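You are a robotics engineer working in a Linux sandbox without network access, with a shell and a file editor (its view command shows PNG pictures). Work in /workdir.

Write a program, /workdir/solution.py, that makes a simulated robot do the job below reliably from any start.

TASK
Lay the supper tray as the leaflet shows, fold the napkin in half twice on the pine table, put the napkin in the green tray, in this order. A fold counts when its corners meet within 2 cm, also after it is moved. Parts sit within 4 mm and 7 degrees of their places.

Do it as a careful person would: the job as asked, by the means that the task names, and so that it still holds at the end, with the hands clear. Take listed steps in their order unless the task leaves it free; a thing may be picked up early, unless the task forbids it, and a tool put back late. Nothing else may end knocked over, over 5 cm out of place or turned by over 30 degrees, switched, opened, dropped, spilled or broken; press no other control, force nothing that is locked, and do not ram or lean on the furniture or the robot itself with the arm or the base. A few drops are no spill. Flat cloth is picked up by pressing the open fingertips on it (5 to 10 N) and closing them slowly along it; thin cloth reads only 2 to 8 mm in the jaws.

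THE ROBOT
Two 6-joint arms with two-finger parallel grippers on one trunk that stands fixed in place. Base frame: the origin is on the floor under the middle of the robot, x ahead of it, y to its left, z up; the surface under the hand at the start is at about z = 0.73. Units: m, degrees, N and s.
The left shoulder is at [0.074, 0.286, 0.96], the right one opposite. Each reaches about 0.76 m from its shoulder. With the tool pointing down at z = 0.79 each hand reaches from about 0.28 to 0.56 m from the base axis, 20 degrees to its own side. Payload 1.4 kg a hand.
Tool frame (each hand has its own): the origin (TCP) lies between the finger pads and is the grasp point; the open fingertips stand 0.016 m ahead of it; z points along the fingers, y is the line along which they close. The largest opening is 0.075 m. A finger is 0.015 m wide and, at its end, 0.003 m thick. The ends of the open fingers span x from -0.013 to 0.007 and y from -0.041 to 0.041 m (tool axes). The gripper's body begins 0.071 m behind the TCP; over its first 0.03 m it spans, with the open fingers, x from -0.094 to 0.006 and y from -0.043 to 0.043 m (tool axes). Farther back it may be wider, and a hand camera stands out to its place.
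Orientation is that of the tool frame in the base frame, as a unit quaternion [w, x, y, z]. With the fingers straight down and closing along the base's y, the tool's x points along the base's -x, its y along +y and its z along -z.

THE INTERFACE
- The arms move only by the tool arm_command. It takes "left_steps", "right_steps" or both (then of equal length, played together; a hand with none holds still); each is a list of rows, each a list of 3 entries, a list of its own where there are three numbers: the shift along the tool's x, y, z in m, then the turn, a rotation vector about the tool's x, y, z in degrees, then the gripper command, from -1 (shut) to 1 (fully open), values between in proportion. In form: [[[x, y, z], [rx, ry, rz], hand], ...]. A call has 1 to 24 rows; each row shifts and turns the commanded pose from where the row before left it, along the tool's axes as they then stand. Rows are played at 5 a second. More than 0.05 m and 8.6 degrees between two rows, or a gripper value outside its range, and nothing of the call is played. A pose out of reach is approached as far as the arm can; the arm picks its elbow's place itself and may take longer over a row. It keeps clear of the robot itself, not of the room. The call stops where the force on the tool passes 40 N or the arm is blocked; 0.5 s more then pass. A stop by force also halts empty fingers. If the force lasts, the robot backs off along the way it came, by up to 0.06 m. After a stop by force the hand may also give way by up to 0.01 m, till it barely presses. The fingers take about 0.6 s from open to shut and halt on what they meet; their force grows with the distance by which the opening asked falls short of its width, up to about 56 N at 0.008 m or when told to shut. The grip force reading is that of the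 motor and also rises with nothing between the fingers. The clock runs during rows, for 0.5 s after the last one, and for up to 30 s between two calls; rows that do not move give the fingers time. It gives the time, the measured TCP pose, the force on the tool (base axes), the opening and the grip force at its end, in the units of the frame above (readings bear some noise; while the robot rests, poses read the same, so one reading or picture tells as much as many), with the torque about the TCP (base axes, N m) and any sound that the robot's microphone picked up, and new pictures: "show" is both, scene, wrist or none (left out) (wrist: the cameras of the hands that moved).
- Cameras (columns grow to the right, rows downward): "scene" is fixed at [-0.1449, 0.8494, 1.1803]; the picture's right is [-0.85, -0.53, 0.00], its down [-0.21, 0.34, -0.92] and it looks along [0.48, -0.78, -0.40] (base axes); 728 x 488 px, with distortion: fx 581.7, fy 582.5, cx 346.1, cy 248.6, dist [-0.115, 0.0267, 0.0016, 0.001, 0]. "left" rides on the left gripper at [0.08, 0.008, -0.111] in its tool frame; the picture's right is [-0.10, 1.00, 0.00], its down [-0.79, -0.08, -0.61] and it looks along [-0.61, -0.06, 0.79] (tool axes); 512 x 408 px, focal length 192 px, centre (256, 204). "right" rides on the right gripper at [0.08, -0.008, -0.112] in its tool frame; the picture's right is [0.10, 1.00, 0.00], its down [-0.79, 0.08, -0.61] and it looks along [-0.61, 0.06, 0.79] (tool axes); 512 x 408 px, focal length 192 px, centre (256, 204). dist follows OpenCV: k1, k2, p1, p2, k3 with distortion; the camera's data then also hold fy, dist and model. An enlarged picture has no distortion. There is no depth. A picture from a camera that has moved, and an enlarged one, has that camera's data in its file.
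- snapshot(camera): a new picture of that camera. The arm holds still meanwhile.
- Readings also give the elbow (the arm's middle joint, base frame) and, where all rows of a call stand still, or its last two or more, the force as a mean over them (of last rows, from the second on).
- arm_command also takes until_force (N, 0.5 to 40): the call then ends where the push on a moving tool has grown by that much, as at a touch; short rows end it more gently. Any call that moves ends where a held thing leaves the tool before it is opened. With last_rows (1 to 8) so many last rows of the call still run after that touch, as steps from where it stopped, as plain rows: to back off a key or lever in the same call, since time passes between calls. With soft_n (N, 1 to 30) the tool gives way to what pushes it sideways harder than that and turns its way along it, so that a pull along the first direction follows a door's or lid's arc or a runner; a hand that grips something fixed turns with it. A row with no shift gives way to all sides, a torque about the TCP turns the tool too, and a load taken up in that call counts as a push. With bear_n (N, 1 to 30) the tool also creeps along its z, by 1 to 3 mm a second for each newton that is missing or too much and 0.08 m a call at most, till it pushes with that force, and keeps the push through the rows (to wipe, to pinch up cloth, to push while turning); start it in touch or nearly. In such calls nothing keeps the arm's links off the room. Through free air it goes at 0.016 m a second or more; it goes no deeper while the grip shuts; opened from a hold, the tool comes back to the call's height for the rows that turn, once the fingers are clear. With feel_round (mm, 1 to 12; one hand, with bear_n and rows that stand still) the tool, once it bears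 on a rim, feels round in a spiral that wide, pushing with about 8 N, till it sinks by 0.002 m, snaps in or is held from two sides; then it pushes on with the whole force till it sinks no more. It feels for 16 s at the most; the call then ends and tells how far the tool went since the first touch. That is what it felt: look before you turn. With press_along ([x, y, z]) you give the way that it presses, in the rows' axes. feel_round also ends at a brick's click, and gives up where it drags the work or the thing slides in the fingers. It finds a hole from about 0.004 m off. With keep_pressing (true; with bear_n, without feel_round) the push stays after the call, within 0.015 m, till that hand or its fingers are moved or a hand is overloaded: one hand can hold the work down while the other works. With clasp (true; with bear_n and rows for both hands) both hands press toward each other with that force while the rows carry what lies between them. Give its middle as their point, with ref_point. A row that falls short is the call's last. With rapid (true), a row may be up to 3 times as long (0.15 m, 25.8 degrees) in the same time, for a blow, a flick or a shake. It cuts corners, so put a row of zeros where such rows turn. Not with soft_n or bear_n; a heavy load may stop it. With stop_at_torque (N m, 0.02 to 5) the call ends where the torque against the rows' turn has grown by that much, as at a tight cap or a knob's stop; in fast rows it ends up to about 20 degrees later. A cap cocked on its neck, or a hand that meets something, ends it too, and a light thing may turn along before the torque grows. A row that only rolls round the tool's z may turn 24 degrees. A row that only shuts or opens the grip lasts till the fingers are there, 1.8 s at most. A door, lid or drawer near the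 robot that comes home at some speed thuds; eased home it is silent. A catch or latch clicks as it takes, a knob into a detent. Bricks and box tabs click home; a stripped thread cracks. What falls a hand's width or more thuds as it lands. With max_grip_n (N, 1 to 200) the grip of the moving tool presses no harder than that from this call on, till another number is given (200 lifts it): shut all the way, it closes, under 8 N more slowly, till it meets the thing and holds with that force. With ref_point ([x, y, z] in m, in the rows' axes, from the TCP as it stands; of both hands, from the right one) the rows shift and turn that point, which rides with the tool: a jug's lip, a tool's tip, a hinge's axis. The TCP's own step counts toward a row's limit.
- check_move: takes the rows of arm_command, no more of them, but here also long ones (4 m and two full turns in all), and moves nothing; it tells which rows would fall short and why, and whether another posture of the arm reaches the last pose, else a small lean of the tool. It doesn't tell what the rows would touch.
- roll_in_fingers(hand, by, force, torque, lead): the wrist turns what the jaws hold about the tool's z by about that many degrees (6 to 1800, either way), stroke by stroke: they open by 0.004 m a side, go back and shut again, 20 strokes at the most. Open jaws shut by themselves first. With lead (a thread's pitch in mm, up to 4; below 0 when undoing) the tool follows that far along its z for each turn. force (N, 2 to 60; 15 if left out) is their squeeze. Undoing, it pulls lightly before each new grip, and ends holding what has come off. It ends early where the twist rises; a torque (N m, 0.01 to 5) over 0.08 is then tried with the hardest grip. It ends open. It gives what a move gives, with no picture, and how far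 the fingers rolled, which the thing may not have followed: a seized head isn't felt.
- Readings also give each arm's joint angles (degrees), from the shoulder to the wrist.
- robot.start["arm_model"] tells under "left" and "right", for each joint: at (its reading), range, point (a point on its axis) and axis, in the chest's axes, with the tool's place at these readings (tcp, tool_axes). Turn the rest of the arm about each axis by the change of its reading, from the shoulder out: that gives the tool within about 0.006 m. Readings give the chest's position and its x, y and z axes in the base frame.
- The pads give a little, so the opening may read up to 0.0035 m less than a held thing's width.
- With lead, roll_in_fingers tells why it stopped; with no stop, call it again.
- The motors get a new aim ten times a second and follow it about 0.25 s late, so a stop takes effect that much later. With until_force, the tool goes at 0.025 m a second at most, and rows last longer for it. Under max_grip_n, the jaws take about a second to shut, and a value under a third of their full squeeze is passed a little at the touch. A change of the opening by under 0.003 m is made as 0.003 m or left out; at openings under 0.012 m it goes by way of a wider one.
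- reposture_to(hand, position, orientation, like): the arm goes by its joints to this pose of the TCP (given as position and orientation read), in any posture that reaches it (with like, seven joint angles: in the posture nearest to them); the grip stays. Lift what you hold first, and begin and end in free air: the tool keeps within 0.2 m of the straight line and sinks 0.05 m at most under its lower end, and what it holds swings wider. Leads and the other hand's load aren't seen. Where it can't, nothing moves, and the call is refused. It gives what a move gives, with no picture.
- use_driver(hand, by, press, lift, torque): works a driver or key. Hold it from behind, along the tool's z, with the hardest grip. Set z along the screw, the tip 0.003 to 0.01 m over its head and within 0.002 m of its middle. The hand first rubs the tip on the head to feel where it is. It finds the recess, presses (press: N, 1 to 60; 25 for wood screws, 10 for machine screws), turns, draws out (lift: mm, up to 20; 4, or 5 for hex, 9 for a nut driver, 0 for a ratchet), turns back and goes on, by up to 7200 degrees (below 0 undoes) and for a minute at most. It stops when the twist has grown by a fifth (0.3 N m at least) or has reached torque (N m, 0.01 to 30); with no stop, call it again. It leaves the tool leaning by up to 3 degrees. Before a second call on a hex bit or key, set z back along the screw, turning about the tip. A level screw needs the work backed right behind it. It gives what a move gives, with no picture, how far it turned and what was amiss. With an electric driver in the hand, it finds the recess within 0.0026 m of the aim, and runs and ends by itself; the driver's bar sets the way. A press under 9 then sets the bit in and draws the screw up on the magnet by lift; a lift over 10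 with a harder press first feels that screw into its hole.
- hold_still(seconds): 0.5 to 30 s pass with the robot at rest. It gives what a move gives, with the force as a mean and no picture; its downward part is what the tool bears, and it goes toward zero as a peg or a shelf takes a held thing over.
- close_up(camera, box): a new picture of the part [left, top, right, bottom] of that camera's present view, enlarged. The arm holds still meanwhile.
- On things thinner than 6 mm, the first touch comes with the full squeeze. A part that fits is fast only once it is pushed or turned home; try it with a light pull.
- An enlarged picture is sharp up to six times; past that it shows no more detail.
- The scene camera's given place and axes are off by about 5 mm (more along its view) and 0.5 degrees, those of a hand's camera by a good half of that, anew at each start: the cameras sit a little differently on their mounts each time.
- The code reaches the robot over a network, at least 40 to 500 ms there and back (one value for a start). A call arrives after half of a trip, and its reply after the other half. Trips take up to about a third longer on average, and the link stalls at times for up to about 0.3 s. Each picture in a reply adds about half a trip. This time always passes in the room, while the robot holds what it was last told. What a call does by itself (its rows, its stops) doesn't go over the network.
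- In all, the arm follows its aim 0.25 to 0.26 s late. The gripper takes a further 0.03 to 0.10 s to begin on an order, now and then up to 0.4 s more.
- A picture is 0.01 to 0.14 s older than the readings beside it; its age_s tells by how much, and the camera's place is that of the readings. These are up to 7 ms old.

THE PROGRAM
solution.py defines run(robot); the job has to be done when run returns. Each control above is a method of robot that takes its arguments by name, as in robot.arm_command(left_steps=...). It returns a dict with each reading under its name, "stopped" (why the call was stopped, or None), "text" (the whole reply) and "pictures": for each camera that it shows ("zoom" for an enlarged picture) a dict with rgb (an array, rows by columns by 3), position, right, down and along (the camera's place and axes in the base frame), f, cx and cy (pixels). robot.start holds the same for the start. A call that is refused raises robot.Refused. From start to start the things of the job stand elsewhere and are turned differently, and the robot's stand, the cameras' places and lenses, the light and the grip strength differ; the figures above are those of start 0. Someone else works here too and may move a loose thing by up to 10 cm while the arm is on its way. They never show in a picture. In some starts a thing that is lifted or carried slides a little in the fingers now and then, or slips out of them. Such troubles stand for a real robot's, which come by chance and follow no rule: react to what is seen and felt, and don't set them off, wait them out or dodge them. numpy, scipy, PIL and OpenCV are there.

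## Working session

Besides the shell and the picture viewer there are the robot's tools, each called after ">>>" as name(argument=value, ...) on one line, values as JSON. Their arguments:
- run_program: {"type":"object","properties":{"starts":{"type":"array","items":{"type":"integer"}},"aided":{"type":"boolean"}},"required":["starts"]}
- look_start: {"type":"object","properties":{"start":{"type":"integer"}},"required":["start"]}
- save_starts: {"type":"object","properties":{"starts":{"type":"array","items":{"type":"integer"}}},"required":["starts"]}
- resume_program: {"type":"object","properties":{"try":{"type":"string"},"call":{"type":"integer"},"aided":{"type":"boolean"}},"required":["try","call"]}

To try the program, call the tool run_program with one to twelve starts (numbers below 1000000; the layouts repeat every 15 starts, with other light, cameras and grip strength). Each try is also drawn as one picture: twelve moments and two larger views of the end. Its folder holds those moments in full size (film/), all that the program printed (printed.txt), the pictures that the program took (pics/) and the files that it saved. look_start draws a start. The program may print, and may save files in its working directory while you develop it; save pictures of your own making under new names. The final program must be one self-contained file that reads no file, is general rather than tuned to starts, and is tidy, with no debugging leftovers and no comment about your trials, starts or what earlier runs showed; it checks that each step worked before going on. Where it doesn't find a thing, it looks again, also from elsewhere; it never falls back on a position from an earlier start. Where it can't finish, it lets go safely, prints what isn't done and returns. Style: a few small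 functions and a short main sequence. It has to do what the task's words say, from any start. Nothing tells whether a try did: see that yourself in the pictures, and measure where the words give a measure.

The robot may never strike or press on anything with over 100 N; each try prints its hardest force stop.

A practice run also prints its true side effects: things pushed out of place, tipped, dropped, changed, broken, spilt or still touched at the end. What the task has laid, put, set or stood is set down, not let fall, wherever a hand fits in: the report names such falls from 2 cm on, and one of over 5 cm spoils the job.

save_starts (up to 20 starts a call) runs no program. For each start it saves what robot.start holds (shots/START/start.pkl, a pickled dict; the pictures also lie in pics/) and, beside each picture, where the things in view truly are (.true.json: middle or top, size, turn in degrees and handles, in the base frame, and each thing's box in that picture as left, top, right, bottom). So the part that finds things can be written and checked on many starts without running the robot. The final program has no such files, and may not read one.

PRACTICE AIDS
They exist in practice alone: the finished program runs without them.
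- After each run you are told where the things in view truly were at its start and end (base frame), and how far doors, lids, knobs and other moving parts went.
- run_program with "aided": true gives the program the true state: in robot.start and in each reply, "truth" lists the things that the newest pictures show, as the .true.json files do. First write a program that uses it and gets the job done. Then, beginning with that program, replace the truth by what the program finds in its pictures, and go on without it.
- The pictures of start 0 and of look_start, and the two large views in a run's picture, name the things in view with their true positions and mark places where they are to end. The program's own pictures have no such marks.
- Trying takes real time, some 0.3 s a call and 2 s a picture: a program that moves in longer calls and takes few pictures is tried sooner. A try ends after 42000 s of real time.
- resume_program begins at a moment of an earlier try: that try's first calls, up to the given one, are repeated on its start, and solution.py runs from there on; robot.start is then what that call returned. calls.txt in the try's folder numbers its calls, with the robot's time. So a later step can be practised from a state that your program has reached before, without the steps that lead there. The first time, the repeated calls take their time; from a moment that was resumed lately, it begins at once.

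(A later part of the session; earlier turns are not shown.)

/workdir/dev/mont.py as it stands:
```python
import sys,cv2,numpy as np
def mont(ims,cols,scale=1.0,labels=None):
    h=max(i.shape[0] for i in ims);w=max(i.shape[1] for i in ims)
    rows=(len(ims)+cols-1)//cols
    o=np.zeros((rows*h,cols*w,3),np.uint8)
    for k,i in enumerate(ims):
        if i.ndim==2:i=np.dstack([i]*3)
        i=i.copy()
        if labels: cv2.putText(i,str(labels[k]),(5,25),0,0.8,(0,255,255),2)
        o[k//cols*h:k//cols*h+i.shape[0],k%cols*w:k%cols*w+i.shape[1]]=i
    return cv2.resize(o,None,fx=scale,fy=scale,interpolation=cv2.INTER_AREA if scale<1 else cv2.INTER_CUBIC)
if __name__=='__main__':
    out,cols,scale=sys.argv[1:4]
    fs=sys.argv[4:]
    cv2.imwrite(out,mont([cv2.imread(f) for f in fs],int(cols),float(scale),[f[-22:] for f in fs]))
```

```bash
cd /workdir; cat dev/e12b.py dev/e15b.py; cat dev/show2.py dev/near.py dev/cs.py; ls runs | tail -40; ls runs/019_start30 runs/019_start30/film; nproc; free -g
```

```text
def main(r):
    est,arms,nap,k=begin(r); left,right=arms
    w1,F1,rest,s,F2,thick,gx,LE,LC={30:(.056,10,.02,.045,5,.0022,.07,20,45),37:(.06,14,.024,.045,10,.0022,.07,20,45),38:(.056,10,.02,.045,16,.0022,.06,0,35),45:(.06,14,.024,.048,10,.0035,.06,35,35),
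      52:(.056,8,.018,.048,5,.0035,.07,35,55),53:(.06,10,.026,.042,10,.0035,.07,10,55),60:(.062,18,.024,.045,16,.0035,.065,10,45),50:(.06,10,.02,.045,10,.003,.065,30,45)}[k]
    print('LAY',w1,F1,rest,s,F2,thick,gx,LE,LC)
    C=fold1(arms,nap,w1,F1,rest)
    el,er=flat((C[1]+C[2])/2),flat((C[0]+C[3])/2); u=unit(el-er); d=np.cross(u,UP); e=el-d*gx
    move({left:[lookout(e[0]-.1,e[1]-.05,.88,0,10)],right:[lookout(.30,-.33,.93,30,0)]},opening=WIDE,show='wrist')
    tilt=least_tilt(left,[e+UP*.06-u*.045],yaw_of(d),10); R=pointing(yaw_of(d),tilt); print('tilt',tilt)
    for it in range(3):
        scoop2(left,e,u,R,s,.014,F2,10,thick+it*.001); lift([left],.06); move({left:[tips_at(e-u*s+UP*.05,R)]}); tips([left]); C=nap('scooped')
        if min(C[1,2],C[2,2])>.745 and left.opening>.0005: break
        print('HELD not both'); move({left:[tips_at(e-u*s+UP*.012,R)]}); grip([left],.03,2); lift([left],.05); C=nap('again'); e=flat(C[1])-d*gx
    else: raise Failed('no scoop')
    L=.161-s; f=A([min(e[0],.52),green_edge(est)-.085,TABLE])
    move({left:[leaned(left,f+Y*(L-.035)+UP*.085,R,-Y)]},step=.012); C=nap('towed')
    er=flat((C[0]+C[3])/2); u=unit(flat(tip(left))+d*gx-er); d=np.cross(u,UP); R=pointing(yaw_of(d),tilt); g=er-d*gx; f=g+u*.159
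    at=lambda a,lo=0:leaned(left,f+u*L*np.cos(np.radians(a))+UP*(L*np.sin(np.radians(a))+.003),R,-u,lo)
    move({left:[at(a) for a in(55,72,90)]},step=.012,show='wrist'); scene_zoom(f+UP*.05,.17); C=nap('half')
    g=flat((C[0]+C[3])/2)-d*gx
    Rf=leaned(left,g-u*.02+UP*.03,R,-u,LE)[:3,:3]; print('lean',round(np.degrees(np.arcsin(-Rf[:,2]@u))))
    pt=lambda b,h,w=0:finger_at(g+u*b+UP*h,Rf,u,w)
    move({left:[pt(s+.06,L*.85),pt(s+.02,.055),pt(s+.004,.018)]},step=.012,show='wrist'); scene_zoom(g+u*.06,.14); nap('down')
    w=.02; move({left:[pt(s+.008,.011,w)]},opening=w,step=.006); nap('open')
    move({left:[pt(-.01,.011,w)]},step=.008); print('tipz',apply(left.tool(),[[0,w/2,TIP],[0,-w/2,TIP]])[:,2]-TABLE)
    move({left:[pt(0,.05),leaned(left,f+UP*.10-d*.01,R,d)]},step=.02,opening=WIDE); v=glance(left); scene_zoom(g+u*.08,.14); C=nap('FOLD2')
    for nm in TRAYS: fit(v,nm,.007)
    P=GRID[from_above(v,TABLE+.008)['blue']]-(g+d*(gx-.08))[:2]; b=P@u[:2]; b=b[(abs(P@d[:2])<.012)&(b<.22)&(b>0)].max(); print('edge',b)
    e=g+d*(gx-.08)+u*b; Rc=lean(R,-u,LC); w=.035
    pt=lambda b,h,w=0:finger_at(e+u*b+UP*h,Rc,u,w)
    move({left:[pt(.012,.05,w)]},opening=w); steer({left:pt(.012,.02,w)}); steer({left:pt(.012,.008,w)})
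    o=dict(bear_n=2,press_along=(-left.tool()[2,:3]).tolist()); grip([left],w,5,**o)
    play({left:[(shifted(left.aim,-u*.026*k/5),w) for k in range(1,6)]},**o); tips([left]); nap('under')
    play({left:[(advanced(left.aim,difference(pt(0,0,w),pt(0,0,q))),q) for q in np.linspace(w,0,7)[1:]]},**o); tips([left]); print('HELD',round(left.opening*1e3,1)); nap('held')
    if left.opening<.0004: raise Failed('empty')
    lift([left],.05)
    green=est.where('green tray'); g=green[:3,1]; R2=pointing(yaw_of(g)-90,tilt)
    to=lambda s,h,lo=LC:leaned(left,green[:3,3]+g*s+UP*h,R2,-g,lo)
    move({left:[to(-.14,.075),to(-.07,.065),to(0,.055),to(.068,.04,30)]},step=.012); scene_zoom(green[:3,3]+UP*.02,.16); nap('mid')
    move({left:[to(.074,.025,25)]},step=.012)
    grip([left],.016,2); move({left:[to(.1,.07,25)]},step=.015)
    move({left:[leaned(left,green[:3,3]+[-.03,0,.17],pointing(0),X)]},opening=WIDE,show='wrist'); scene_zoom(green[:3,3],.14); nap('TRAY')
def main(r):
    est,arms,nap,k=begin(r); left,right=arms
    how,yw,hM,x0,x1,dep={30:('S',25,.06,.065,.13,.022),37:('S',30,.075,.07,.135,.022),38:('S',10,.06,.06,.13,.022),45:('F',15,.06,.06,.13,.022),
      52:('F',30,.075,.07,.125,.025),53:('F',0,.05,.055,.135,.02),60:('S',20,.045,.055,.125,.025),67:('F',15,.06,.06,.14,.022),68:('S',35,.075,.075,.14,.02)}[k]
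    print('LAY',how,yw,hM,x0,x1,dep)
    C=fold1(arms,nap)
    el,er=flat((C[1]+C[2])/2),flat((C[0]+C[3])/2); u=unit(el-er); d=np.cross(u,UP); M=el-d*.159; y0=yaw_of(d)
    ori=lambda a,t,l:lean(pointing(y0,t),u*(-1 if a is left else 1),l)
    move({left:[lookout(M[0]-.03,M[1]+.2,.88,0,10)],right:[lookout(M[0]-.05,M[1]-.2,.86,40,25)]},opening=WIDE,show='wrist')
    if how=='S':
        nn=turn(UP*np.radians(yw))@u; e=M+d*.012; R=pointing(y0+yw,least_tilt(right,[e+UP*.06],y0+yw,35)); scoop3(right,e,nn,R); g=M+d*.02-u*.04
    else:
        R=lean(pointing(y0+90,yw),d,48); g=M+d*.018-u*.018; hover({right:finger_at(g-d*.03,R,-d,.035)},.035); under(right,[g-d*.03,g],-d,R); g=M+d*.018-u*.018
    scene_zoom(M+d*.04,.12); nap('M')
    Ls=.161-(M-g)@u
    move({right:[shifted(right.tool(),UP*.02),tips_at(g-u*.005+UP*hM,ori(right,45,28))]},step=.012); scene_zoom(M+d*.04,.12); nap('up')
    R=ori(left,8,47); hover({left:finger_at(M+d*x0+u*.01,R,u,.035)},.035)
    under(left,[M+d*x0+u*.008,M+d*x0-u*(dep+.012),M+d*x1-u*dep],u,R); scene_zoom(M+d*.07,.12); nap('far')
    Lf=.161-dep; xn=(g-M)@d
    def both(pl,pr,ll=47):
        for t,ln in((10,25),(20,25),(25,30),(30,38),(35,48),(40,55)):
            a=tips_at(pl,ori(left,t,ll))
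            if left.room(a)>8: break
        for ln in range(ln+47-ll,60,5):
            b=tips_at(pr,ori(right,45,ln))
            if right.room(b)>8: break
        return a,b
    def go(P,**k): return move({left:[p[0] for p in P],right:[p[1] for p in P]},step=.012,**k)
    f=M+u*(green_edge(est)-.10-M[1])
    arc=lambda a,sl=0:both(*[f+d*x+(L-sl)*(u*np.cos(np.radians(a))+UP*np.sin(np.radians(a))) for x,L in((x1,Lf),(xn,Ls))])
    go([both(M+d*x1-u*(dep+.005)+UP*hM,g-u*.005+UP*hM),arc(55,.005)]); scene_zoom(f+d*.08+UP*.04,.17); C=nap('towed')
    er=flat((C[0]+C[3])/2); f=er-d*.159+u*.159
    go([arc(72),arc(90)],show='wrist'); scene_zoom(f+d*.08+UP*.05,.17); C=nap('half')
    Mr=flat((C[0]+C[3])/2)-d*.159
    end=lambda b,h:both(Mr+d*x1+u*(dep+b)+UP*h,Mr+d*xn+u*(.161-Ls+b)+UP*h)
    go([end(.07,.105),end(.025,.055),end(.008,.02)],show='wrist'); scene_zoom(Mr+u*.06+d*.08,.14); nap('down')
    move({a:[shifted(a.tool(),UP*.003)] for a in arms},opening=.022); scene_zoom(Mr+u*.06+d*.08,.14); nap('open')
    move({left:[shifted(left.tool(),-u*.045)],right:[shifted(right.tool(),-u*.06+UP*.004)]},step=.008)
    move({left:[shifted(left.tool(),UP*.06+u*.02)],right:[shifted(right.tool(),UP*.08)]},step=.02)
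    move({left:[lookout(Mr[0]-.02,Mr[1]+.14,.88,0,15)],right:[lookout(.3,-.3,.93,30,0)]},opening=WIDE,show='wrist'); scene_zoom(Mr+u*.06+d*.08,.14); nap('FOLD2')
import sys,pickle,cv2
from mont import mont
# show2.py cols scale run:i,j,a-b[cam] ...
ims=[];lab=[]
for a in sys.argv[3:]:
    run,idx=a.split(':'); log=pickle.load(open('/workdir/runs/'+run.replace('_','_start')+'/log.pkl','rb'))
    for t in idx.split(','):
        cam=t[-1] if t[-1].isalpha() else ''; t=t.rstrip('lrs'); lo,hi=(t.split('-')*2)[:2]
        for i in range(int(lo),min(int(hi)+1,len(log))):
            for c,p in (log[i][2].get('pictures') or {}).items():
                c=log[i][1].get('camera',c)
                if cam and c[0]!=cam: continue
                im=p['rgb']; im=(cv2.imdecode(im,1) if im.ndim==1 else im)[...,::-1]
                f=min(512/im.shape[1],408/im.shape[0])
                if f<1: im=cv2.resize(im,None,fx=f,fy=f,interpolation=cv2.INTER_AREA)
                ims.append(im);lab.append(f'{run.split("_")[1]}:{i}{c[0]}')
cv2.imwrite('/workdir/dev/m1.jpg',mont(ims,int(sys.argv[1]),float(sys.argv[2]),lab))
# near.py cols scale 'regex' back runs... : show pictures of calls just before matching lines
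import re,subprocess,sys,glob
a=[]
for g in sys.argv[5:]:
  for d in sorted(glob.glob('/workdir/runs/'+g.replace('_','_start'))):
    L=open(d+'/out.txt').read().split('\n'); n=0; ns=[]
    for l in L:
        m=re.match(r'#(\d+)',l)
        if m: n=int(m.group(1))
        elif re.search(sys.argv[3],l): ns+=[f'{n-int(b.rstrip("lrs"))}{b[-1] if b[-1].isalpha() else ""}' for b in sys.argv[4].split(',')]
    if ns: a.append(d.split('/')[-1].replace('start','')+':'+','.join(ns))
subprocess.run(['python3','/workdir/dev/show2.py',*sys.argv[1:3]]+a)
# cs.py RUN tagregex : corners relative to c0 (mm)
import sys,glob,re,numpy as np
for d in sorted(glob.glob(f'/workdir/runs/{sys.argv[1]}_*')):
    print('==',d.split('start')[1],end=' ')
    for l in open(d+'/out.txt'):
        m=re.match(r'  napkin (\w+) (\[\[.*\]\]) (\S+)',l)
        if m and re.fullmatch(sys.argv[2],m[1]):
            C=(np.array(eval(m[2]))*1e3).round().astype(int); f=lambda v:'%d,%d'%tuple(v[:2])+(',z%d'%v[2] if abs(v[2])>4 else '')
            if abs(C[1,1]-C[0,1])<100: o=f'1:{f(C[1]-C[0])} 2:{f(C[2]-C[0])} 3:{f(C[3]-C[0])} MAX{max(np.linalg.norm(a-b) for a in C for b in C):.0f}'
            else: o=f'L{f(C[2]-C[1])} R{f(C[3]-C[0])}'
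            print(f'{m[1]}[{o}'+(f' @{C[0,0]},{C[0,1]}' if len(sys.argv)>3 else '')+']',end=' ')
        elif re.match(r'LAY|HELD|asym|lean|tilt|NOTE|\S*Failed:|\w*Error',l) and len(sys.argv)<4: print(l.strip().replace(', ',' '),end='|')
    print()
016_start52
016_start53
018_start30
018_start37
018_start38
018_start45
018_start52
018_start53
018_start60
018_start67
018_start68
019_start30
019_start37
019_start38
019_start45
019_start50
019_start52
019_start53
019_start60
020_start30
020_start45
020_start60
021_start30
021_start37
021_start38
021_start45
021_start52
021_start53
021_start60
021_start67
021_start68
022_start30
022_start37
022_start38
022_start45
022_start52
022_start53
022_start60
022_start67
022_start68
runs/019_start30:
calls.txt
film
film.png
log.pkl
out.txt
pics
printed.txt
solution.py

runs/019_start30/film:
00_0s.png
01_14s.png
02_34s.png
03_48s.png
04_60s.png
05_71s.png
06_89s.png
07_101s.png
08_113s.png
09_129s.png
10_156s.png
11_164s.png
2
               total        used        free      shared  buff/cache   available
Mem:               3           0           3           0           0           3
Swap:              0           0           0
```

```bash
cd /workdir/dev; python3 cs.py 019 'FOLD1|scooped|towed|half|down|open|FOLD2|TRAY'; python3 near.py 4 0.75 'napkin (half|down|FOLD2) ' 0 '019_30' '019_37' '019_38' '019_45'
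```

```text
== 30 LAY 0.056 10 0.02 0.045 5 0.0022 0.07 20 45|HELD [1.8 1.8]|asym [9 0]|FOLD1[L0,5 R-3,7] tilt 10|HELD 2.8|scooped[L-3,1,z-6 R-4,7] towed[L-3,1,z-5 R-4,6] half[L-4,0,z-7 R-4,6] lean 34|down[1:-17,77 2:-21,78 3:-4,7 MAX81] open[1:-7,66,z16 2:-11,69 3:-4,7 MAX70] FOLD2[1:-7,-17 2:-8,-14 3:-4,7 MAX24] HELD 7.7|TRAY[1:-6,0 2:-4,8 3:-5,6 MAX9] 
== 37 LAY 0.06 14 0.024 0.045 10 0.0022 0.07 20 45|HELD [1.9 1.9]|asym [29 3]|FOLD1[L-36,21 R-3,25] tilt 10|HELD 2.2|scooped[L-50,13,z-20 R-2,23] towed[L-49,9,z-17 R-7,23] half[L-22,-17 R-7,23] lean 34|down[1:3,84,z30 2:-45,75 3:-8,23 MAX89] open[1:13,29,z31 2:-31,76 3:-7,23 MAX82] FOLD2[1:19,12 2:-18,-19 3:-7,23 MAX48] HELD 8.9|TRAY[1:14,11,z10 2:-14,2 3:-9,27 MAX30] 
== 38 LAY 0.056 10 0.02 0.045 16 0.0022 0.06 0 35|HELD [1.8 1.7]|asym [-13 -8]|FOLD1[L-14,25 R1,25] tilt 10|HELD 5.7|scooped[L-31,10,z-18 R0,25] towed[L-29,15,z-15 R1,25] half[L-25,22,z-19 R1,25] lean 10|down[1:3,50,z41 2:-21,83,z16 3:1,25 MAX87] open[1:4,20,z17 2:-11,72 3:1,25 MAX73] FOLD2[1:12,13 2:-20,-21,z18 3:1,25 MAX54] HELD 4.7|TRAY[1:12,13 2:-19,-5,z7 3:4,23 MAX37] 
== 45 LAY 0.06 14 0.024 0.048 10 0.0035 0.06 35 35|HELD [1.9 1.9]|asym [23 0]|FOLD1[L-14,17 R-3,19] tilt 10|HELD 2.1|scooped[L-12,-3,z-16 R-4,17] towed[L-14,-1,z-40 R-5,17] half[L-21,6,z-41 R-5,17] lean 39|down[1:-18,49,z36 2:-34,70 3:-5,17 MAX78] open[1:-12,31,z31 2:-29,71 3:-5,17 MAX77] FOLD2[1:-7,14 2:-29,71 3:-5,17 MAX77] HELD 4.8|TRAY[1:-6,33 2:-36,50 3:-7,13 MAX62] 
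== 50 LAY 0.06 10 0.02 0.045 10 0.003 0.065 30 45|HELD [0.0 1.9]|<run_path>.Failed: empty|
== 52 LAY 0.056 8 0.018 0.048 5 0.0035 0.07 35 55|HELD [1.8 1.8]|asym [10 2]|FOLD1[L-1,9 R-12,28] tilt 15|HELD 2.1|scooped[L6,-9,z-11 R-15,23] towed[L5,-7,z-12 R-20,19] half[L-12,-2,z-45 R-20,19] lean 34|down[1:-67,93,z15 2:-62,77 3:-21,19 MAX116] open[1:-47,88,z22 2:-54,73,z5 3:-21,18 MAX102] FOLD2[1:-19,-20 2:-33,-7,z5 3:-21,19 MAX39] HELD 0.0|<run_path>.Failed: empty|
== 53 LAY 0.06 10 0.026 0.042 10 0.0035 0.07 10 55|HELD [2.6 1.4]|asym [20 -6]|FOLD1[L-12,24 R1,26] tilt 10|HELD 1.7|scooped[L17,23,z-25 R-1,22] HELD not both|HELD 6.8|scooped[L8,37,z21 R-4,18] towed[L-8,62,z30 R-5,17] half[L12,72,z30 R-5,17] lean 10|down[1:-18,50 2:-21,94,z10 3:-4,17 MAX97] open[1:-16,51 2:-22,88,z23 3:-4,17 MAX94] FOLD2[1:-11,51 2:10,-15 3:-4,18 MAX69] HELD 3.6|TRAY[1:13,44 2:26,-16 3:4,19 MAX61] 
== 60 LAY 0.062 18 0.024 0.045 16 0.0035 0.065 10 45|HELD [2.2 2.2]|asym [18 -15]|FOLD1[L-2,7 R-3,10] tilt 10|HELD 2.2|scooped[L-2,7 R-6,5] towed[L-3,7 R-6,5] half[L-14,-13,z-38 R-6,7] lean 34|down[1:-30,64,z13 2:-56,50 3:-7,10 MAX75] open[1:-25,68,z9 2:-46,70,z16 3:-7,10 MAX85] FOLD2[1:-4,-49,z8 2:-24,-44,z17 3:-7,9 MAX59] HELD 6.6|TRAY[1:15,-55 2:5,-39,z12 3:-10,13 MAX72] 
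```

View /workdir/dev/m1.jpg

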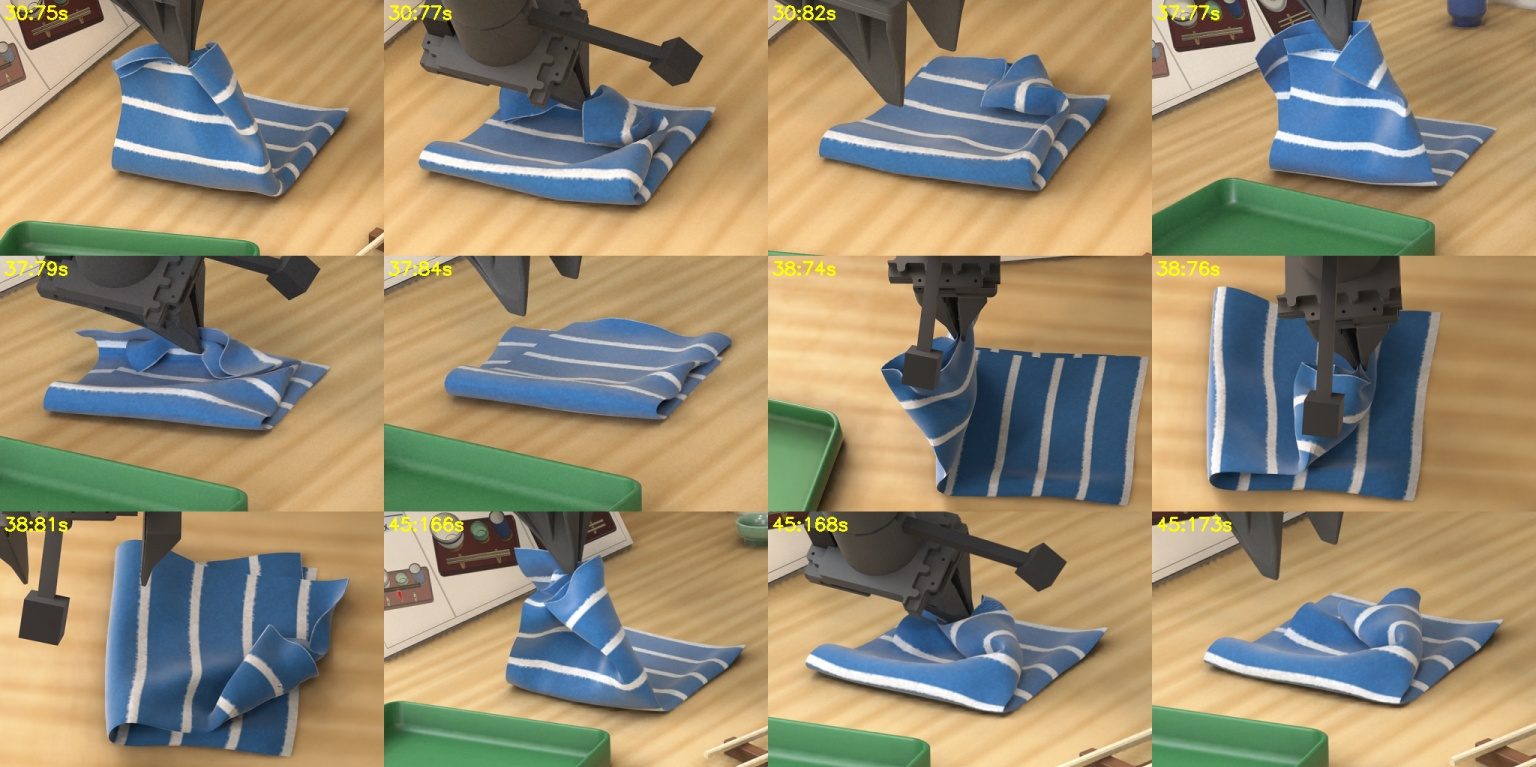

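```bash
cd /workdir; cat dev/build.py; cat src/b_models.py | sed -n 1,96p; sed -n 1,110p src/c_seeing.py; cd dev; python3 cs.py 022 'FOLD1' x; for d in ../runs/022_*; do echo $d $(grep -B1 'napkin FOLD1' $d/out.txt | head -1 | cut -c1-16); done
```

```text
"""build.py [exp.py] [RUN CALL] | final  -> solution.py ; RUN CALL embeds the state after that call as BLOB"""
import sys,glob,pickle,zlib,base64,numpy as np
src=''.join(open(f).read() for f in sorted(glob.glob('/workdir/src/*.py')))
a=sys.argv[1:]
if a==['final']: out=''.join(l for l in src.splitlines(True) if not l.rstrip().endswith('# DEV')).rstrip()+'\n'
else:
    out=src+open('/workdir/dev/head.py').read()
    if len(a)>1:
        log=pickle.load(open(f'/workdir/runs/{a[1]}/log.pkl','rb')); st=log[int(a[2])+1][3]
        s=dict(pickle.load(open(f'/workdir/runs/{a[3]}/log.pkl','rb'))[0][2] if len(a)>3 else log[0][2])
        s['pictures']={c:{**p,'rgb':np.zeros_like(p['rgb'])} for c,p in s['pictures'].items()}
        out+='\nBLOB=%r\n'%base64.b64encode(zlib.compress(pickle.dumps((s,st)))).decode()
    if a: out+=open('/workdir/dev/'+a[0]).read()
compile(out,'solution.py','exec'); open('/workdir/solution.py','w').write(out); print(len(out.splitlines()),'lines')
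# ---------------------------------------------------------------- what things look like

# An outline is the outermost of some rows of points, one under the other. Its colour falls off in
# the level direction outward. With top_only it is used only where the topmost row is outermost.
Edge = namedtuple("Edge", "rows outward colour top_only")

CONTRAST = {
    "red": lambda r, g, b: r - 1.6 * g + 0.45 * b,
    "gold": lambda r, g, b: g - 0.6 * b,
    "green": lambda r, g, b: (1.5 * g - r - 0.5 * b) * 160 / (g + 60),
    "navy": lambda r, g, b: b - r,
    "white": lambda r, g, b: np.minimum(r, b),
}


def round_edge(profile, colour, top_only=False, centre=(0, 0), sense=1):
    rows = np.array([circle(radius) + [*centre, z] for radius, z in profile])
    return Edge(rows, sense * circle(1.0), colour, top_only)


def straight_edges(corners, heights, colour, trim, top_only=False):
    """The sides of an anticlockwise polygon, without its corners."""
    corners, edges = np.pad(corners, ((0, 0), (0, 1))), []
    for a, b in zip(corners, np.roll(corners, -1, axis=0)):
        along, count = unit(b - a), max(6, int(np.linalg.norm(b - a) / 0.008))
        rows = np.array([np.linspace(a + trim * along, b - trim * along, count) + z * UP for z in heights])
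        edges.append(Edge(rows, np.tile(np.cross(along, UP), (count, 1)), colour, top_only))
    return edges


def rectangle(x, y):
    return np.array([(x, y), (-x, y), (-x, -y), (x, -y)])


TRAY_HALF, TRAY_FLOOR, REST_TOP = (0.085, 0.1375), 0.005, 0.0195
GREEN_HALF, GREEN_FLOOR, GREEN_RIM = 0.105, 0.005, 0.030
STAND_HALF, STAND_TOP = (0.035, 0.071), 0.0135
STICK_HALF, STICK_THICK = 0.105, 0.007
NAPKIN = 0.322

# Radius and height of the rim, and of the shoulder and the foot below it.
Vessel = namedtuple("Vessel", "radius height below colour ring")
VESSELS = {
    "rice bowl": Vessel(0.0497, 0.0545, [(0.043, 0.023), (0.0243, 0)], "white", 0.0285),
    "relish dish": Vessel(0.0287, 0.0265, [(0.0273, 0.013), (0.0183, 0)], "green", 0.0225),
    "tea cup": Vessel(0.0267, 0.0575, [(0.0255, 0.013), (0.0203, 0)], "navy", 0.0245),
}
STICKS = ("first chopstick", "second chopstick")

# The leaflet's steps, as places in the tray's frame: x away from the diner, y to the diner's left.
PLACES = {
    "rice bowl": (0.0225, 0.078, TRAY_FLOOR),
    "relish dish": (0.030, -0.018, TRAY_FLOOR),
    "tea cup": (0.030, -0.094, TRAY_FLOOR),
    "first chopstick": (-0.062, 0, REST_TOP + STICK_THICK / 2),
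    "second chopstick": (-0.050, 0, REST_TOP + STICK_THICK / 2),
}
# The jaws' opening before a thing is taken, while it is held, and to let it go.
OPENINGS = {"rice bowl": (0.03, 0.005, 0.02), "relish dish": (WIDE, 0.057, 0.068),
            "tea cup": (WIDE, 0.053, 0.066), **dict.fromkeys(STICKS, (0.018, 0.006, 0.0095))}

STICK_SIDES = straight_edges([(0.0024, STICK_HALF), (-0.0024, STICK_HALF), (-0.0035, -STICK_HALF),
                              (0.0035, -STICK_HALF)], (0.003, -0.003), "white", 0.001)
BODIES = {**{name: np.concatenate(round_edge([v[:2], *v.below], v.colour).rows) for name, v in VESSELS.items()},
          **dict.fromkeys(STICKS, np.concatenate([side.rows[0] for side in STICK_SIDES]))}
EDGES = {
    **{name: [round_edge([v[:2], *v.below], v.colour)] for name, v in VESSELS.items()},
    "tea cup": [round_edge([(0.0267, 0.0575), (0.0255, 0.013)], "navy", True),
                round_edge([(0.0235, 0.0575)], "navy", sense=-1)],
    **dict.fromkeys(STICKS, STICK_SIDES + 4 * [STICK_SIDES[2]]),    # the thick end counts as much as a side
    "tray": straight_edges(rectangle(*TRAY_HALF), (0.012, 0.003), "red", 0.016)
    + [round_edge([(v.ring + sense * 0.002, z) for z in (0.009, TRAY_FLOOR)], "gold", True, PLACES[name][:2], sense)
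       for name, v in VESSELS.items() for sense in (1, -1)],
    "green tray": straight_edges(rectangle(GREEN_HALF, GREEN_HALF), (GREEN_RIM, 0), "green", 0.02, True),
}
# On bare wood the dish is known by its rim alone, as its glossy wall mirrors the wood.
ON_WOOD = {**EDGES, "relish dish": [round_edge([VESSELS["relish dish"][:2]], "green")]}

# Convex pieces of the gripper in the tool's frame; a finger's y counts from its inner face.
FINGER = [
    [(0.006, 0, TIP), (0.006, 0.003, TIP), (-0.009, 0, TIP), (-0.009, 0.003, TIP),
     (0.006, 0, -0.056), (0.006, 0.022, -0.056), (-0.05, 0, -0.056), (-0.05, 0.022, -0.056)],
    [(-0.009, 0, TIP), (-0.094, 0, -0.05), (-0.094, 0.008, -0.056), (0, 0, -0.056), (0, 0.02, -0.056)],
]
PALM = list(itertools.product((-0.09, 0.006), (-0.05, 0.05), (-0.056, -0.1)))
WRIST = [list(itertools.product((0.0, 0.1), (-0.025, 0.025), (-0.1, -0.135))),
         list(itertools.product((-0.09, 0.0), (-0.045, 0.045), (-0.1, -0.2)))]
FINGER_END = np.array([(0.005, 0.0077, -0.012), (0.006, 0.0027, 0.015), (0.006, 0.0002, TIP),
                       (-0.008, 0.0002, TIP), (-0.02, 0.0002, 0.004)])


def gripper_pieces(opening):
    return [(np.array(piece) + [0, opening / 2, 0]) * [1, side, 1]
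            for piece in FINGER for side in (1, -1)] + [np.array(PALM)]


# ---------------------------------------------------------------- seeing

class Arm:
    """One arm with the estimate of its errors."""

    # Joint offsets, shift of the base, shift of the tool, shift and turn of the camera.
    SIGMA = np.r_[np.radians([0.5, 1, 1, 4, 3, 4]), [0.02] * 3, [0.006] * 3, [0.003] * 3, [0.005] * 3]
    # What those leave unexplained; it changes as the joints move.
    SLACK = np.array([0.0012] * 3 + [0.004] * 3)

    def __init__(self, robot, hand, estimate):
        start = robot.start
        self.robot, self.hand, self.estimate, self.slack = robot, hand, estimate, hand + " slack"
        self.chain = Chain(start["arm_model"][hand], np.array(start["chest position"]))
        self.joints = self.chain.home
        estimate.reset(hand, 0.0, self.SIGMA)
        estimate.reset(self.slack, 0.0, self.SLACK)
        self.read(start)
        self.aim, self.asked, self.load = self.reading, self.opening, 0.0
        self.mount = np.linalg.inv(self.reading) @ camera_reading(start["pictures"][hand])
        self.anchor()

    def anchor(self):
        """Take in that the fingertips lie within some millimetres of their reading."""
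        def residuals(mean):
            return (self.tool(mean=mean) - self.reading)[:3, 3] / 0.007
        self.estimate.update(residuals, [self.hand], 9)

    def read(self, reply):
        w, x, y, z = reply[self.hand + "_orientation"]
        self.opening = reply[self.hand + "_opening"]
        self.force = np.array(reply.get(self.hand + "_mean force", reply[self.hand + "_force"]))
        self.follow(pose(reply[self.hand + "_position"], Rotation.from_quat([x, y, z, w]).as_matrix()))

    def follow(self, reading):
        joints = self.chain.inverse(reading, self.joints)[0]
        kept = np.exp(-np.linalg.norm(joints - self.joints))
        self.estimate.fade(self.slack, kept, self.SLACK * np.sqrt(1 - kept ** 2))
        self.reading, self.joints = reading, joints

    def tool(self, joints=None, mean=None):
        errors, slack = self.estimate.get(self.hand, mean), self.estimate.get(self.slack, mean)
        frame = self.chain.forward((self.joints if joints is None else joints) + errors[:6])[0]
        return pose(apply(frame, errors[9:12]) + errors[6:9] + slack[:3], turn(slack[3:]) @ frame[:3, :3])

    def camera_in_tool(self, mean=None):
        errors = self.estimate.get(self.hand, mean)
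        return pose(self.mount[:3, 3] + errors[12:15], turn(errors[15:]) @ self.mount[:3, :3])

    def joints_for(self, target):
        """The joint readings at which the tool truly has this pose, and the distance left over."""
        errors, slack = self.estimate.get(self.hand), self.estimate.get(self.slack)
        rotation = turn(-slack[3:]) @ target[:3, :3]
        position = target[:3, 3] - slack[:3] - errors[6:9] - rotation @ errors[9:12]
        joints, miss = self.chain.inverse(pose(position, rotation), self.chain.home)
        return joints - errors[:6], miss

    def reading_for(self, target):
        joints = self.joints_for(target)[0]
        return self.chain.forward(joints)[0] @ np.linalg.inv(self.tool(joints)) @ target

    def room(self, target):
        """Degrees left to the nearest joint limit, or to a stretched elbow; below 0 out of reach."""
        joints, miss = self.joints_for(target)
        low, high = self.chain.limits.T
        return -90.0 if miss > 1e-3 else np.degrees(min(*(joints - low), *(high - joints), joints[2] - 0.2))


def camera_reading(picture):
    axes = np.c_[picture["right"], picture["down"], picture["along"]]
    return pose(picture["position"], turn(turn_of(axes)))


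class View:
    """A picture from a hand's camera. It is to be used before that hand moves on."""

    def __init__(self, arm, picture):
        arm.follow(camera_reading(picture) @ np.linalg.inv(arm.mount))
        self.arm, self.f, self.centre = arm, picture["f"], np.array([picture["cx"], picture["cy"]]) - 0.5
        self.rgb = cv2.GaussianBlur(picture["rgb"].astype(np.float32), (0, 0), 0.7)

    def camera(self, mean=None):
        return self.arm.tool(mean=mean) @ self.arm.camera_in_tool(mean)

    def pixels(self, points, camera=None):
        local = apply(np.linalg.inv(self.camera() if camera is None else camera), points)
        return self.f * local[..., :2] / np.maximum(local[..., 2:], 1e-3) + self.centre

    def on_plane(self, pixels, z):
        camera = self.camera()
        rays = np.c_[(pixels - self.centre) / self.f, np.ones(len(pixels))] @ camera[:3, :3].T
        return camera[:3, 3] + rays * (z - camera[2, 3]) / np.minimum(rays[:, 2:], -1e-3)

    def open_pixels(self):
        """1 where the hand's own gripper doesn't hide the room."""
        mask = np.ones(self.rgb.shape[:2], np.float32)
        for piece in gripper_pieces(self.arm.opening):
            outline = cv2.convexHull(np.int32(self.pixels(piece, self.arm.camera_in_tool()).round()))
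            cv2.fillConvexPoly(mask, outline, 0)
            cv2.polylines(mask, [outline], True, 0, int(self.f / 50))
        return mask

    def colours(self):
        """Masks of the colours that tell the things apart."""
        r, g, b = np.moveaxis(np.log(self.rgb + 6), -1, 0)
        warm, tint = g - b, r - 1.45 * g + 0.45 * b
        lit = self.rgb.max(axis=2) > 35
        woody = lit & (np.abs(tint) < 0.13) & (warm > 0.25)
        wood = np.median(warm[woody]) if woody.mean() > 0.05 else 0.42
        blue = lit & (warm < wood - 0.55) & (tint < -0.25)
== 30 FOLD1[L-2,8 R-3,8 @592,-174] 
== 37 FOLD1[L-2,8 R0,9 @635,-167] 
== 38 FOLD1[L-2,16 R2,19 @536,-167] 
== 45 FOLD1[L2,8 R1,8 @588,-173] 
== 52 FOLD1[L37,-11 R-1,-9 @639,-159] 
== 53 FOLD1[L-2,8 R0,8 @544,-159] 
== 60 FOLD1[L-2,6 R-5,9 @595,-171] 
== 67 FOLD1[L-1,6 R-2,9 @640,-167] 
== 68 FOLD1[L-4,9 R0,9 @543,-163] 
../runs/022_start30 #86 t=127.0 {'sh
../runs/022_start37 #59 t=90.5 {'sho
../runs/022_start38 #56 t=85.8 {'sho
../runs/022_start45 #86 t=129.5 {'sh
../runs/022_start52 #60 t=98.5 {'sho
../runs/022_start53 #56 t=83.2 {'sho
../runs/022_start60 #67 t=112.3 {'sh
../runs/022_start67 #58 t=85.9 {'sho
../runs/022_start68 #116 t=167.0 {'s
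```

```bash
cd /workdir
sed -n 110,243p src/c_seeing.py; cat src/e_survey.py
```

```text
        blue = lit & (warm < wood - 0.55) & (tint < -0.25)
        return {
            "red": lit & (tint > 0.25),
            "brown": (tint > 0.14) & (warm > 0.1),
            "green": lit & (tint < -0.16) & (warm > -0.04),
            "blue": blue,
            "navy": (warm < wood - 0.48) & ~ndimage.binary_dilation(blue, iterations=4),
            "wood": woody & (warm > wood - 0.14),
            "white": (np.abs(tint) < 0.1) & (warm > -0.1) & (warm < wood - 0.2) & (self.rgb[..., 1] > 70),
        }


def sample(image, pixels):
    pixels = np.float32(np.clip(pixels, -9999, 9999))
    return cv2.remap(np.float32(image), pixels[..., 0], pixels[..., 1], cv2.INTER_LINEAR)


def find_edge(view, edge, frame, camera, reach, clear):
    """Search across an edge for its step in colour: its points in view, their pixels, normals, success."""
    eye = apply(np.linalg.inv(frame), camera[:3, 3])
    outermost = np.arctan2(np.sum((edge.rows - eye) * edge.outward, axis=2), eye[2] - edge.rows[..., 2]).argmax(axis=0)
    rows = np.arange(len(outermost))
    points = edge.rows[outermost, rows]
    pixels = view.pixels(apply(frame, points), camera)
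    along = unit(view.pixels(apply(frame, points + 1e-4 * np.cross(UP, edge.outward)), camera) - pixels)
    normals = along[:, ::-1] * [-1, 1]
    scale = view.f / np.linalg.norm(points - eye, axis=1)
    offsets = np.outer(np.maximum(reach * scale, 2.5), np.linspace(-1.25, 1.25, 51))
    lines = pixels[:, None] + offsets[..., None] * normals[:, None]
    profile = np.mean([sample(view.rgb, lines + aside * along[:, None]) for aside in (-1.5, 0, 1.5)], axis=0)
    spacing = np.median(offsets[:, 1] - offsets[:, 0])
    blur = max(1.0, 0.8 / spacing)
    drop = -ndimage.gaussian_filter1d(CONTRAST[edge.colour](*np.moveaxis(profile, -1, 0)), blur, order=1)
    drop *= 2.5 * blur / (profile.mean(axis=(1, 2))[:, None] + 20)
    best = 4 + np.argmax((drop * np.exp(-np.linspace(-1, 1, 51) ** 2))[:, 4:-4], axis=1)
    found = (drop[rows, best] > 0.04) & (best > 4) & (best < 46)
    free = sample(clear, lines) > 0.99
    seen = free[:, 20:31].all(axis=1) & ~(edge.top_only & (outermost > 0))
    found &= free[rows, best - 4] & free[rows, best + 4]
    return [a[seen] for a in (points, lines[rows, best], normals / np.hypot(1, 0.0008 * scale)[:, None], found)]


def fit(view, name, reach=0.005, least=0.55, mean=None, edges=EDGES):
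    """Lay a thing's edges on the picture; if enough of them match, update its pose and the arm's errors."""
    estimate, clear = view.arm.estimate, view.open_pixels()
    for other in VESSELS.keys() & estimate.slots.keys() - {name}:
        outline = view.pixels(apply(estimate.where(other), BODIES[other]))
        if np.abs(outline).max() < 1e4:
            cv2.fillConvexPoly(clear, cv2.convexHull(np.int32(outline)), 0)
    mean = estimate.mean if mean is None else mean

    def residuals(values):
        expected = view.pixels(apply(estimate.where(name, values), points[found]), view.camera(values))
        return np.sum((expected - pixels[found]) * normals[found], axis=1)

    for width in [*np.geomspace(reach, 0.0015, 2 + int(reach / 0.004)), 0.0015]:
        parts = [find_edge(view, edge, estimate.where(name, mean), view.camera(mean), width, clear)
                 for edge in edges[name]]
        points, pixels, normals, found = map(np.concatenate, zip(*parts))
        if found.sum() < 12:
            return False
        mean, cov = estimate.solve(residuals, [view.arm.hand, view.arm.slack, name], mean, max(0.8, width / 0.003))
    matched = np.sum(np.abs(residuals(mean)) < 1.0)
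    TRACE("fit", view, name, mean, points, pixels, found, matched, residuals(mean))  # DEV
    if matched < max(12, least * len(found)):
        return False
    estimate.mean, estimate.cov = mean, cov
    return True


def fit_fingers(view):
    """Correct the camera's place on the hand by where the ends of the open fingers show."""
    arm = view.arm
    ends = [(FINGER_END + [0, arm.opening / 2, 0]) * [1, side, 1] for side in (1, -1)]
    slopes = np.gradient(cv2.GaussianBlur(np.log(view.rgb + 10), (0, 0), view.f / 400), axis=(1, 0))
    shifts = np.array(list(itertools.product(np.linspace(-0.07, 0.07, 85) * view.f, repeat=2)))
    seen = []
    for end in ends:
        corners = view.pixels(end, arm.camera_in_tool())
        outline = np.concatenate([np.linspace(a, b, count, endpoint=False)
                                  for a, b, count in zip(corners, corners[1:], (24, 4, 12, 12))])
        along, lines = unit(np.diff(outline, axis=0)), outline[:-1] + shifts[:, None]
        step = sample(slopes[0], lines) * along[:, 1:] - sample(slopes[1], lines) * along[:, :1]
        seen.append(corners[2] + shifts[np.sqrt(np.linalg.norm(step, axis=2)).sum(axis=1).argmax()])

    def residuals(mean):
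        expected = view.pixels([end[2] for end in ends], arm.camera_in_tool(mean))
        return np.ravel(expected - seen) / (0.003 * view.f)

    arm.estimate.update(residuals, [arm.hand], 6)
    TRACE("fingers", np.round(residuals(arm.estimate.mean), 1))  # DEV


# The table seen from above, as a grid of cells.
CELL = 0.002
GRID = np.stack(np.meshgrid(np.arange(0.1, 0.9, CELL), np.arange(-0.7, 0.6, CELL), indexing="ij"), axis=-1)


def from_above(view, z=TABLE):
    """The colour masks laid on the level plane at z; under "seen", where the view reaches."""
    pixels = view.pixels(np.dstack([GRID, np.full(GRID.shape[:2], z)]))
    seen = sample(view.open_pixels(), pixels) > 0.99
    masks = {name: seen & (sample(mask, pixels) > 0.5) for name, mask in view.colours().items()}
    return {"seen": seen, "rgb": sample(view.rgb, pixels), **masks}


def stencil(outlines, yaw, margin):
    """Grid masks of some convex outlines turned by yaw, and of a band round them."""
    size = int((np.linalg.norm(np.concatenate(outlines), axis=1).max() + margin) / CELL) + 2
    inside = np.zeros((2 * size + 1, 2 * size + 1), np.uint8)
    for outline in outlines:
        cells = outline[:, :2] @ flat_pose(0, 0, 0, yaw)[:2, :2].T / CELL + size
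        cv2.fillConvexPoly(inside, np.int32(cells[:, ::-1].round()), 1)
    distance = cv2.distanceTransform(1 - inside, cv2.DIST_L2, 3) * CELL
    return np.float32(inside), np.float32((distance > 0.4 * margin) & (distance < margin))


def best_match(mask, around, seen, outlines, yaws=(0,), margin=0.02):
    """Where the outlines are filled by one mask and surrounded by the other: (score, x, y, yaw)."""
    def share(image, kernel):
        total, visible = (cv2.filter2D(np.float32(a), -1, kernel, borderType=cv2.BORDER_CONSTANT)
                          for a in (image & seen, seen))
        return total / np.maximum(visible, 0.6 * kernel.sum())

    matches = []
    for yaw in yaws:
        inside, band = stencil(outlines, yaw, margin)
        score = share(mask, inside) * share(around, band)
        score = cv2.GaussianBlur(score, (0, 0), 2)
        cell = np.unravel_index(score.argmax(), score.shape)
        matches.append((score[cell], *GRID[cell], yaw))
    return max(matches)


# ---------------------------------------------------------------- looking round

# Poses (x, y, z, yaw, tilt, roll) of the left and the right hand, well above all that stands on the table.
LOOKOUTS = [
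    ((0.33, 0.28, 0.93, 0, -5, 0), (0.30, -0.28, 0.93, 0, -5, 0)),
    ((0.38, 0.28, 0.90, 70, 5, 0), (0.36, -0.20, 0.88, -75, 10, 0)),
    ((0.35, -0.08, 0.90, -5, -5, -20), (0.45, -0.32, 0.93, 0, 0, 0)),
    ((0.40, 0.28, 0.88, -75, 15, 0), (0.38, -0.30, 0.88, 70, 15, 0)),
]
TRAYS = {"tray": ("red", TRAY_HALF, 0.008), "green tray": ("green", (GREEN_HALF, GREEN_HALF), 0.02)}


def lookout(x, y, z, *angles):
    return pose((x, y, z), pointing(*angles))


def find_tray(view, name, known):
    """Search the whole view for one of the trays; if its place is known, this tells the arm's errors."""
    estimate, (colour, half, height) = view.arm.estimate, TRAYS[name]
    masks = from_above(view, TABLE + height)
    score, x, y, yaw = best_match(masks[colour], ~masks[colour], masks["seen"], [rectangle(*half)], range(-40, 45, 8))
    TRACE("find", name, np.round([score, x, y, yaw], 3))  # DEV
    if score < 0.5:
        return False
    if not known:
        estimate.put(name, flat_pose(x, y, TABLE, yaw), [0.05, 0.05, 1e-4, 1e-4, 1e-4, 0.2])
    middle = view.pixels((x, y, TABLE))
    mean, _ = estimate.solve(lambda m: (view.pixels(estimate.get(name, m)[:3], view.camera(m)) - middle) / 4,
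                             [view.arm.hand, name], estimate.mean, 99)
    return fit(view, name, 0.014 if known else 0.025, mean=mean)


def find_wall(view):
    """Where the table ends to the right of the tray, counted from the tray's middle."""
    estimate, masks = view.arm.estimate, from_above(view)
    x, y = estimate.get("tray")[:2]
    rows, ys = np.abs(GRID[:, 0, 0] - x - 0.15) < 0.2, GRID[0, :, 1]
    bare = masks["wood"][rows].sum(axis=0) <= 0.25 * masks["seen"][rows].sum(axis=0)
    wall = ys[bare & (ys < y - TRAY_HALF[1] - 0.02)].max()
    TRACE("wall", wall - y)  # DEV
    return wall - y


def survey(arms):
    """Look at the trays from several sides, which finds them and tells the arms' errors."""
    reply, known, walls, views = arms[0].robot.start, set(), [], {arm: [] for arm in arms}
    for poses in [None] + LOOKOUTS:
        if poses:
            reply = move({arm: [lookout(*p)] for arm, p in zip(arms, poses)}, show="wrist")
        for arm, nearest in zip(arms[::-1], TRAYS):
            view = View(arm, reply["pictures"][arm.hand])
            views[arm].append(view)
            for name in dict.fromkeys([nearest, "tray"]):
                if (name == nearest or name in known) and find_tray(view, name, name in known):
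                    known.add(name)
            if nearest == "tray" and "tray" in known:
                walls.append(find_wall(view))
    for arm in arms:
        view = View(arm, reply["pictures"][arm.hand])
        view.rgb = np.mean([v.rgb for v in views[arm]], axis=0)
        fit_fingers(view)
    if len(known) < len(TRAYS):
        raise Failed("the trays were not found")
    arm.estimate.reset("wall", arm.estimate.get("tray")[1] + np.median(walls), [0.01])
```

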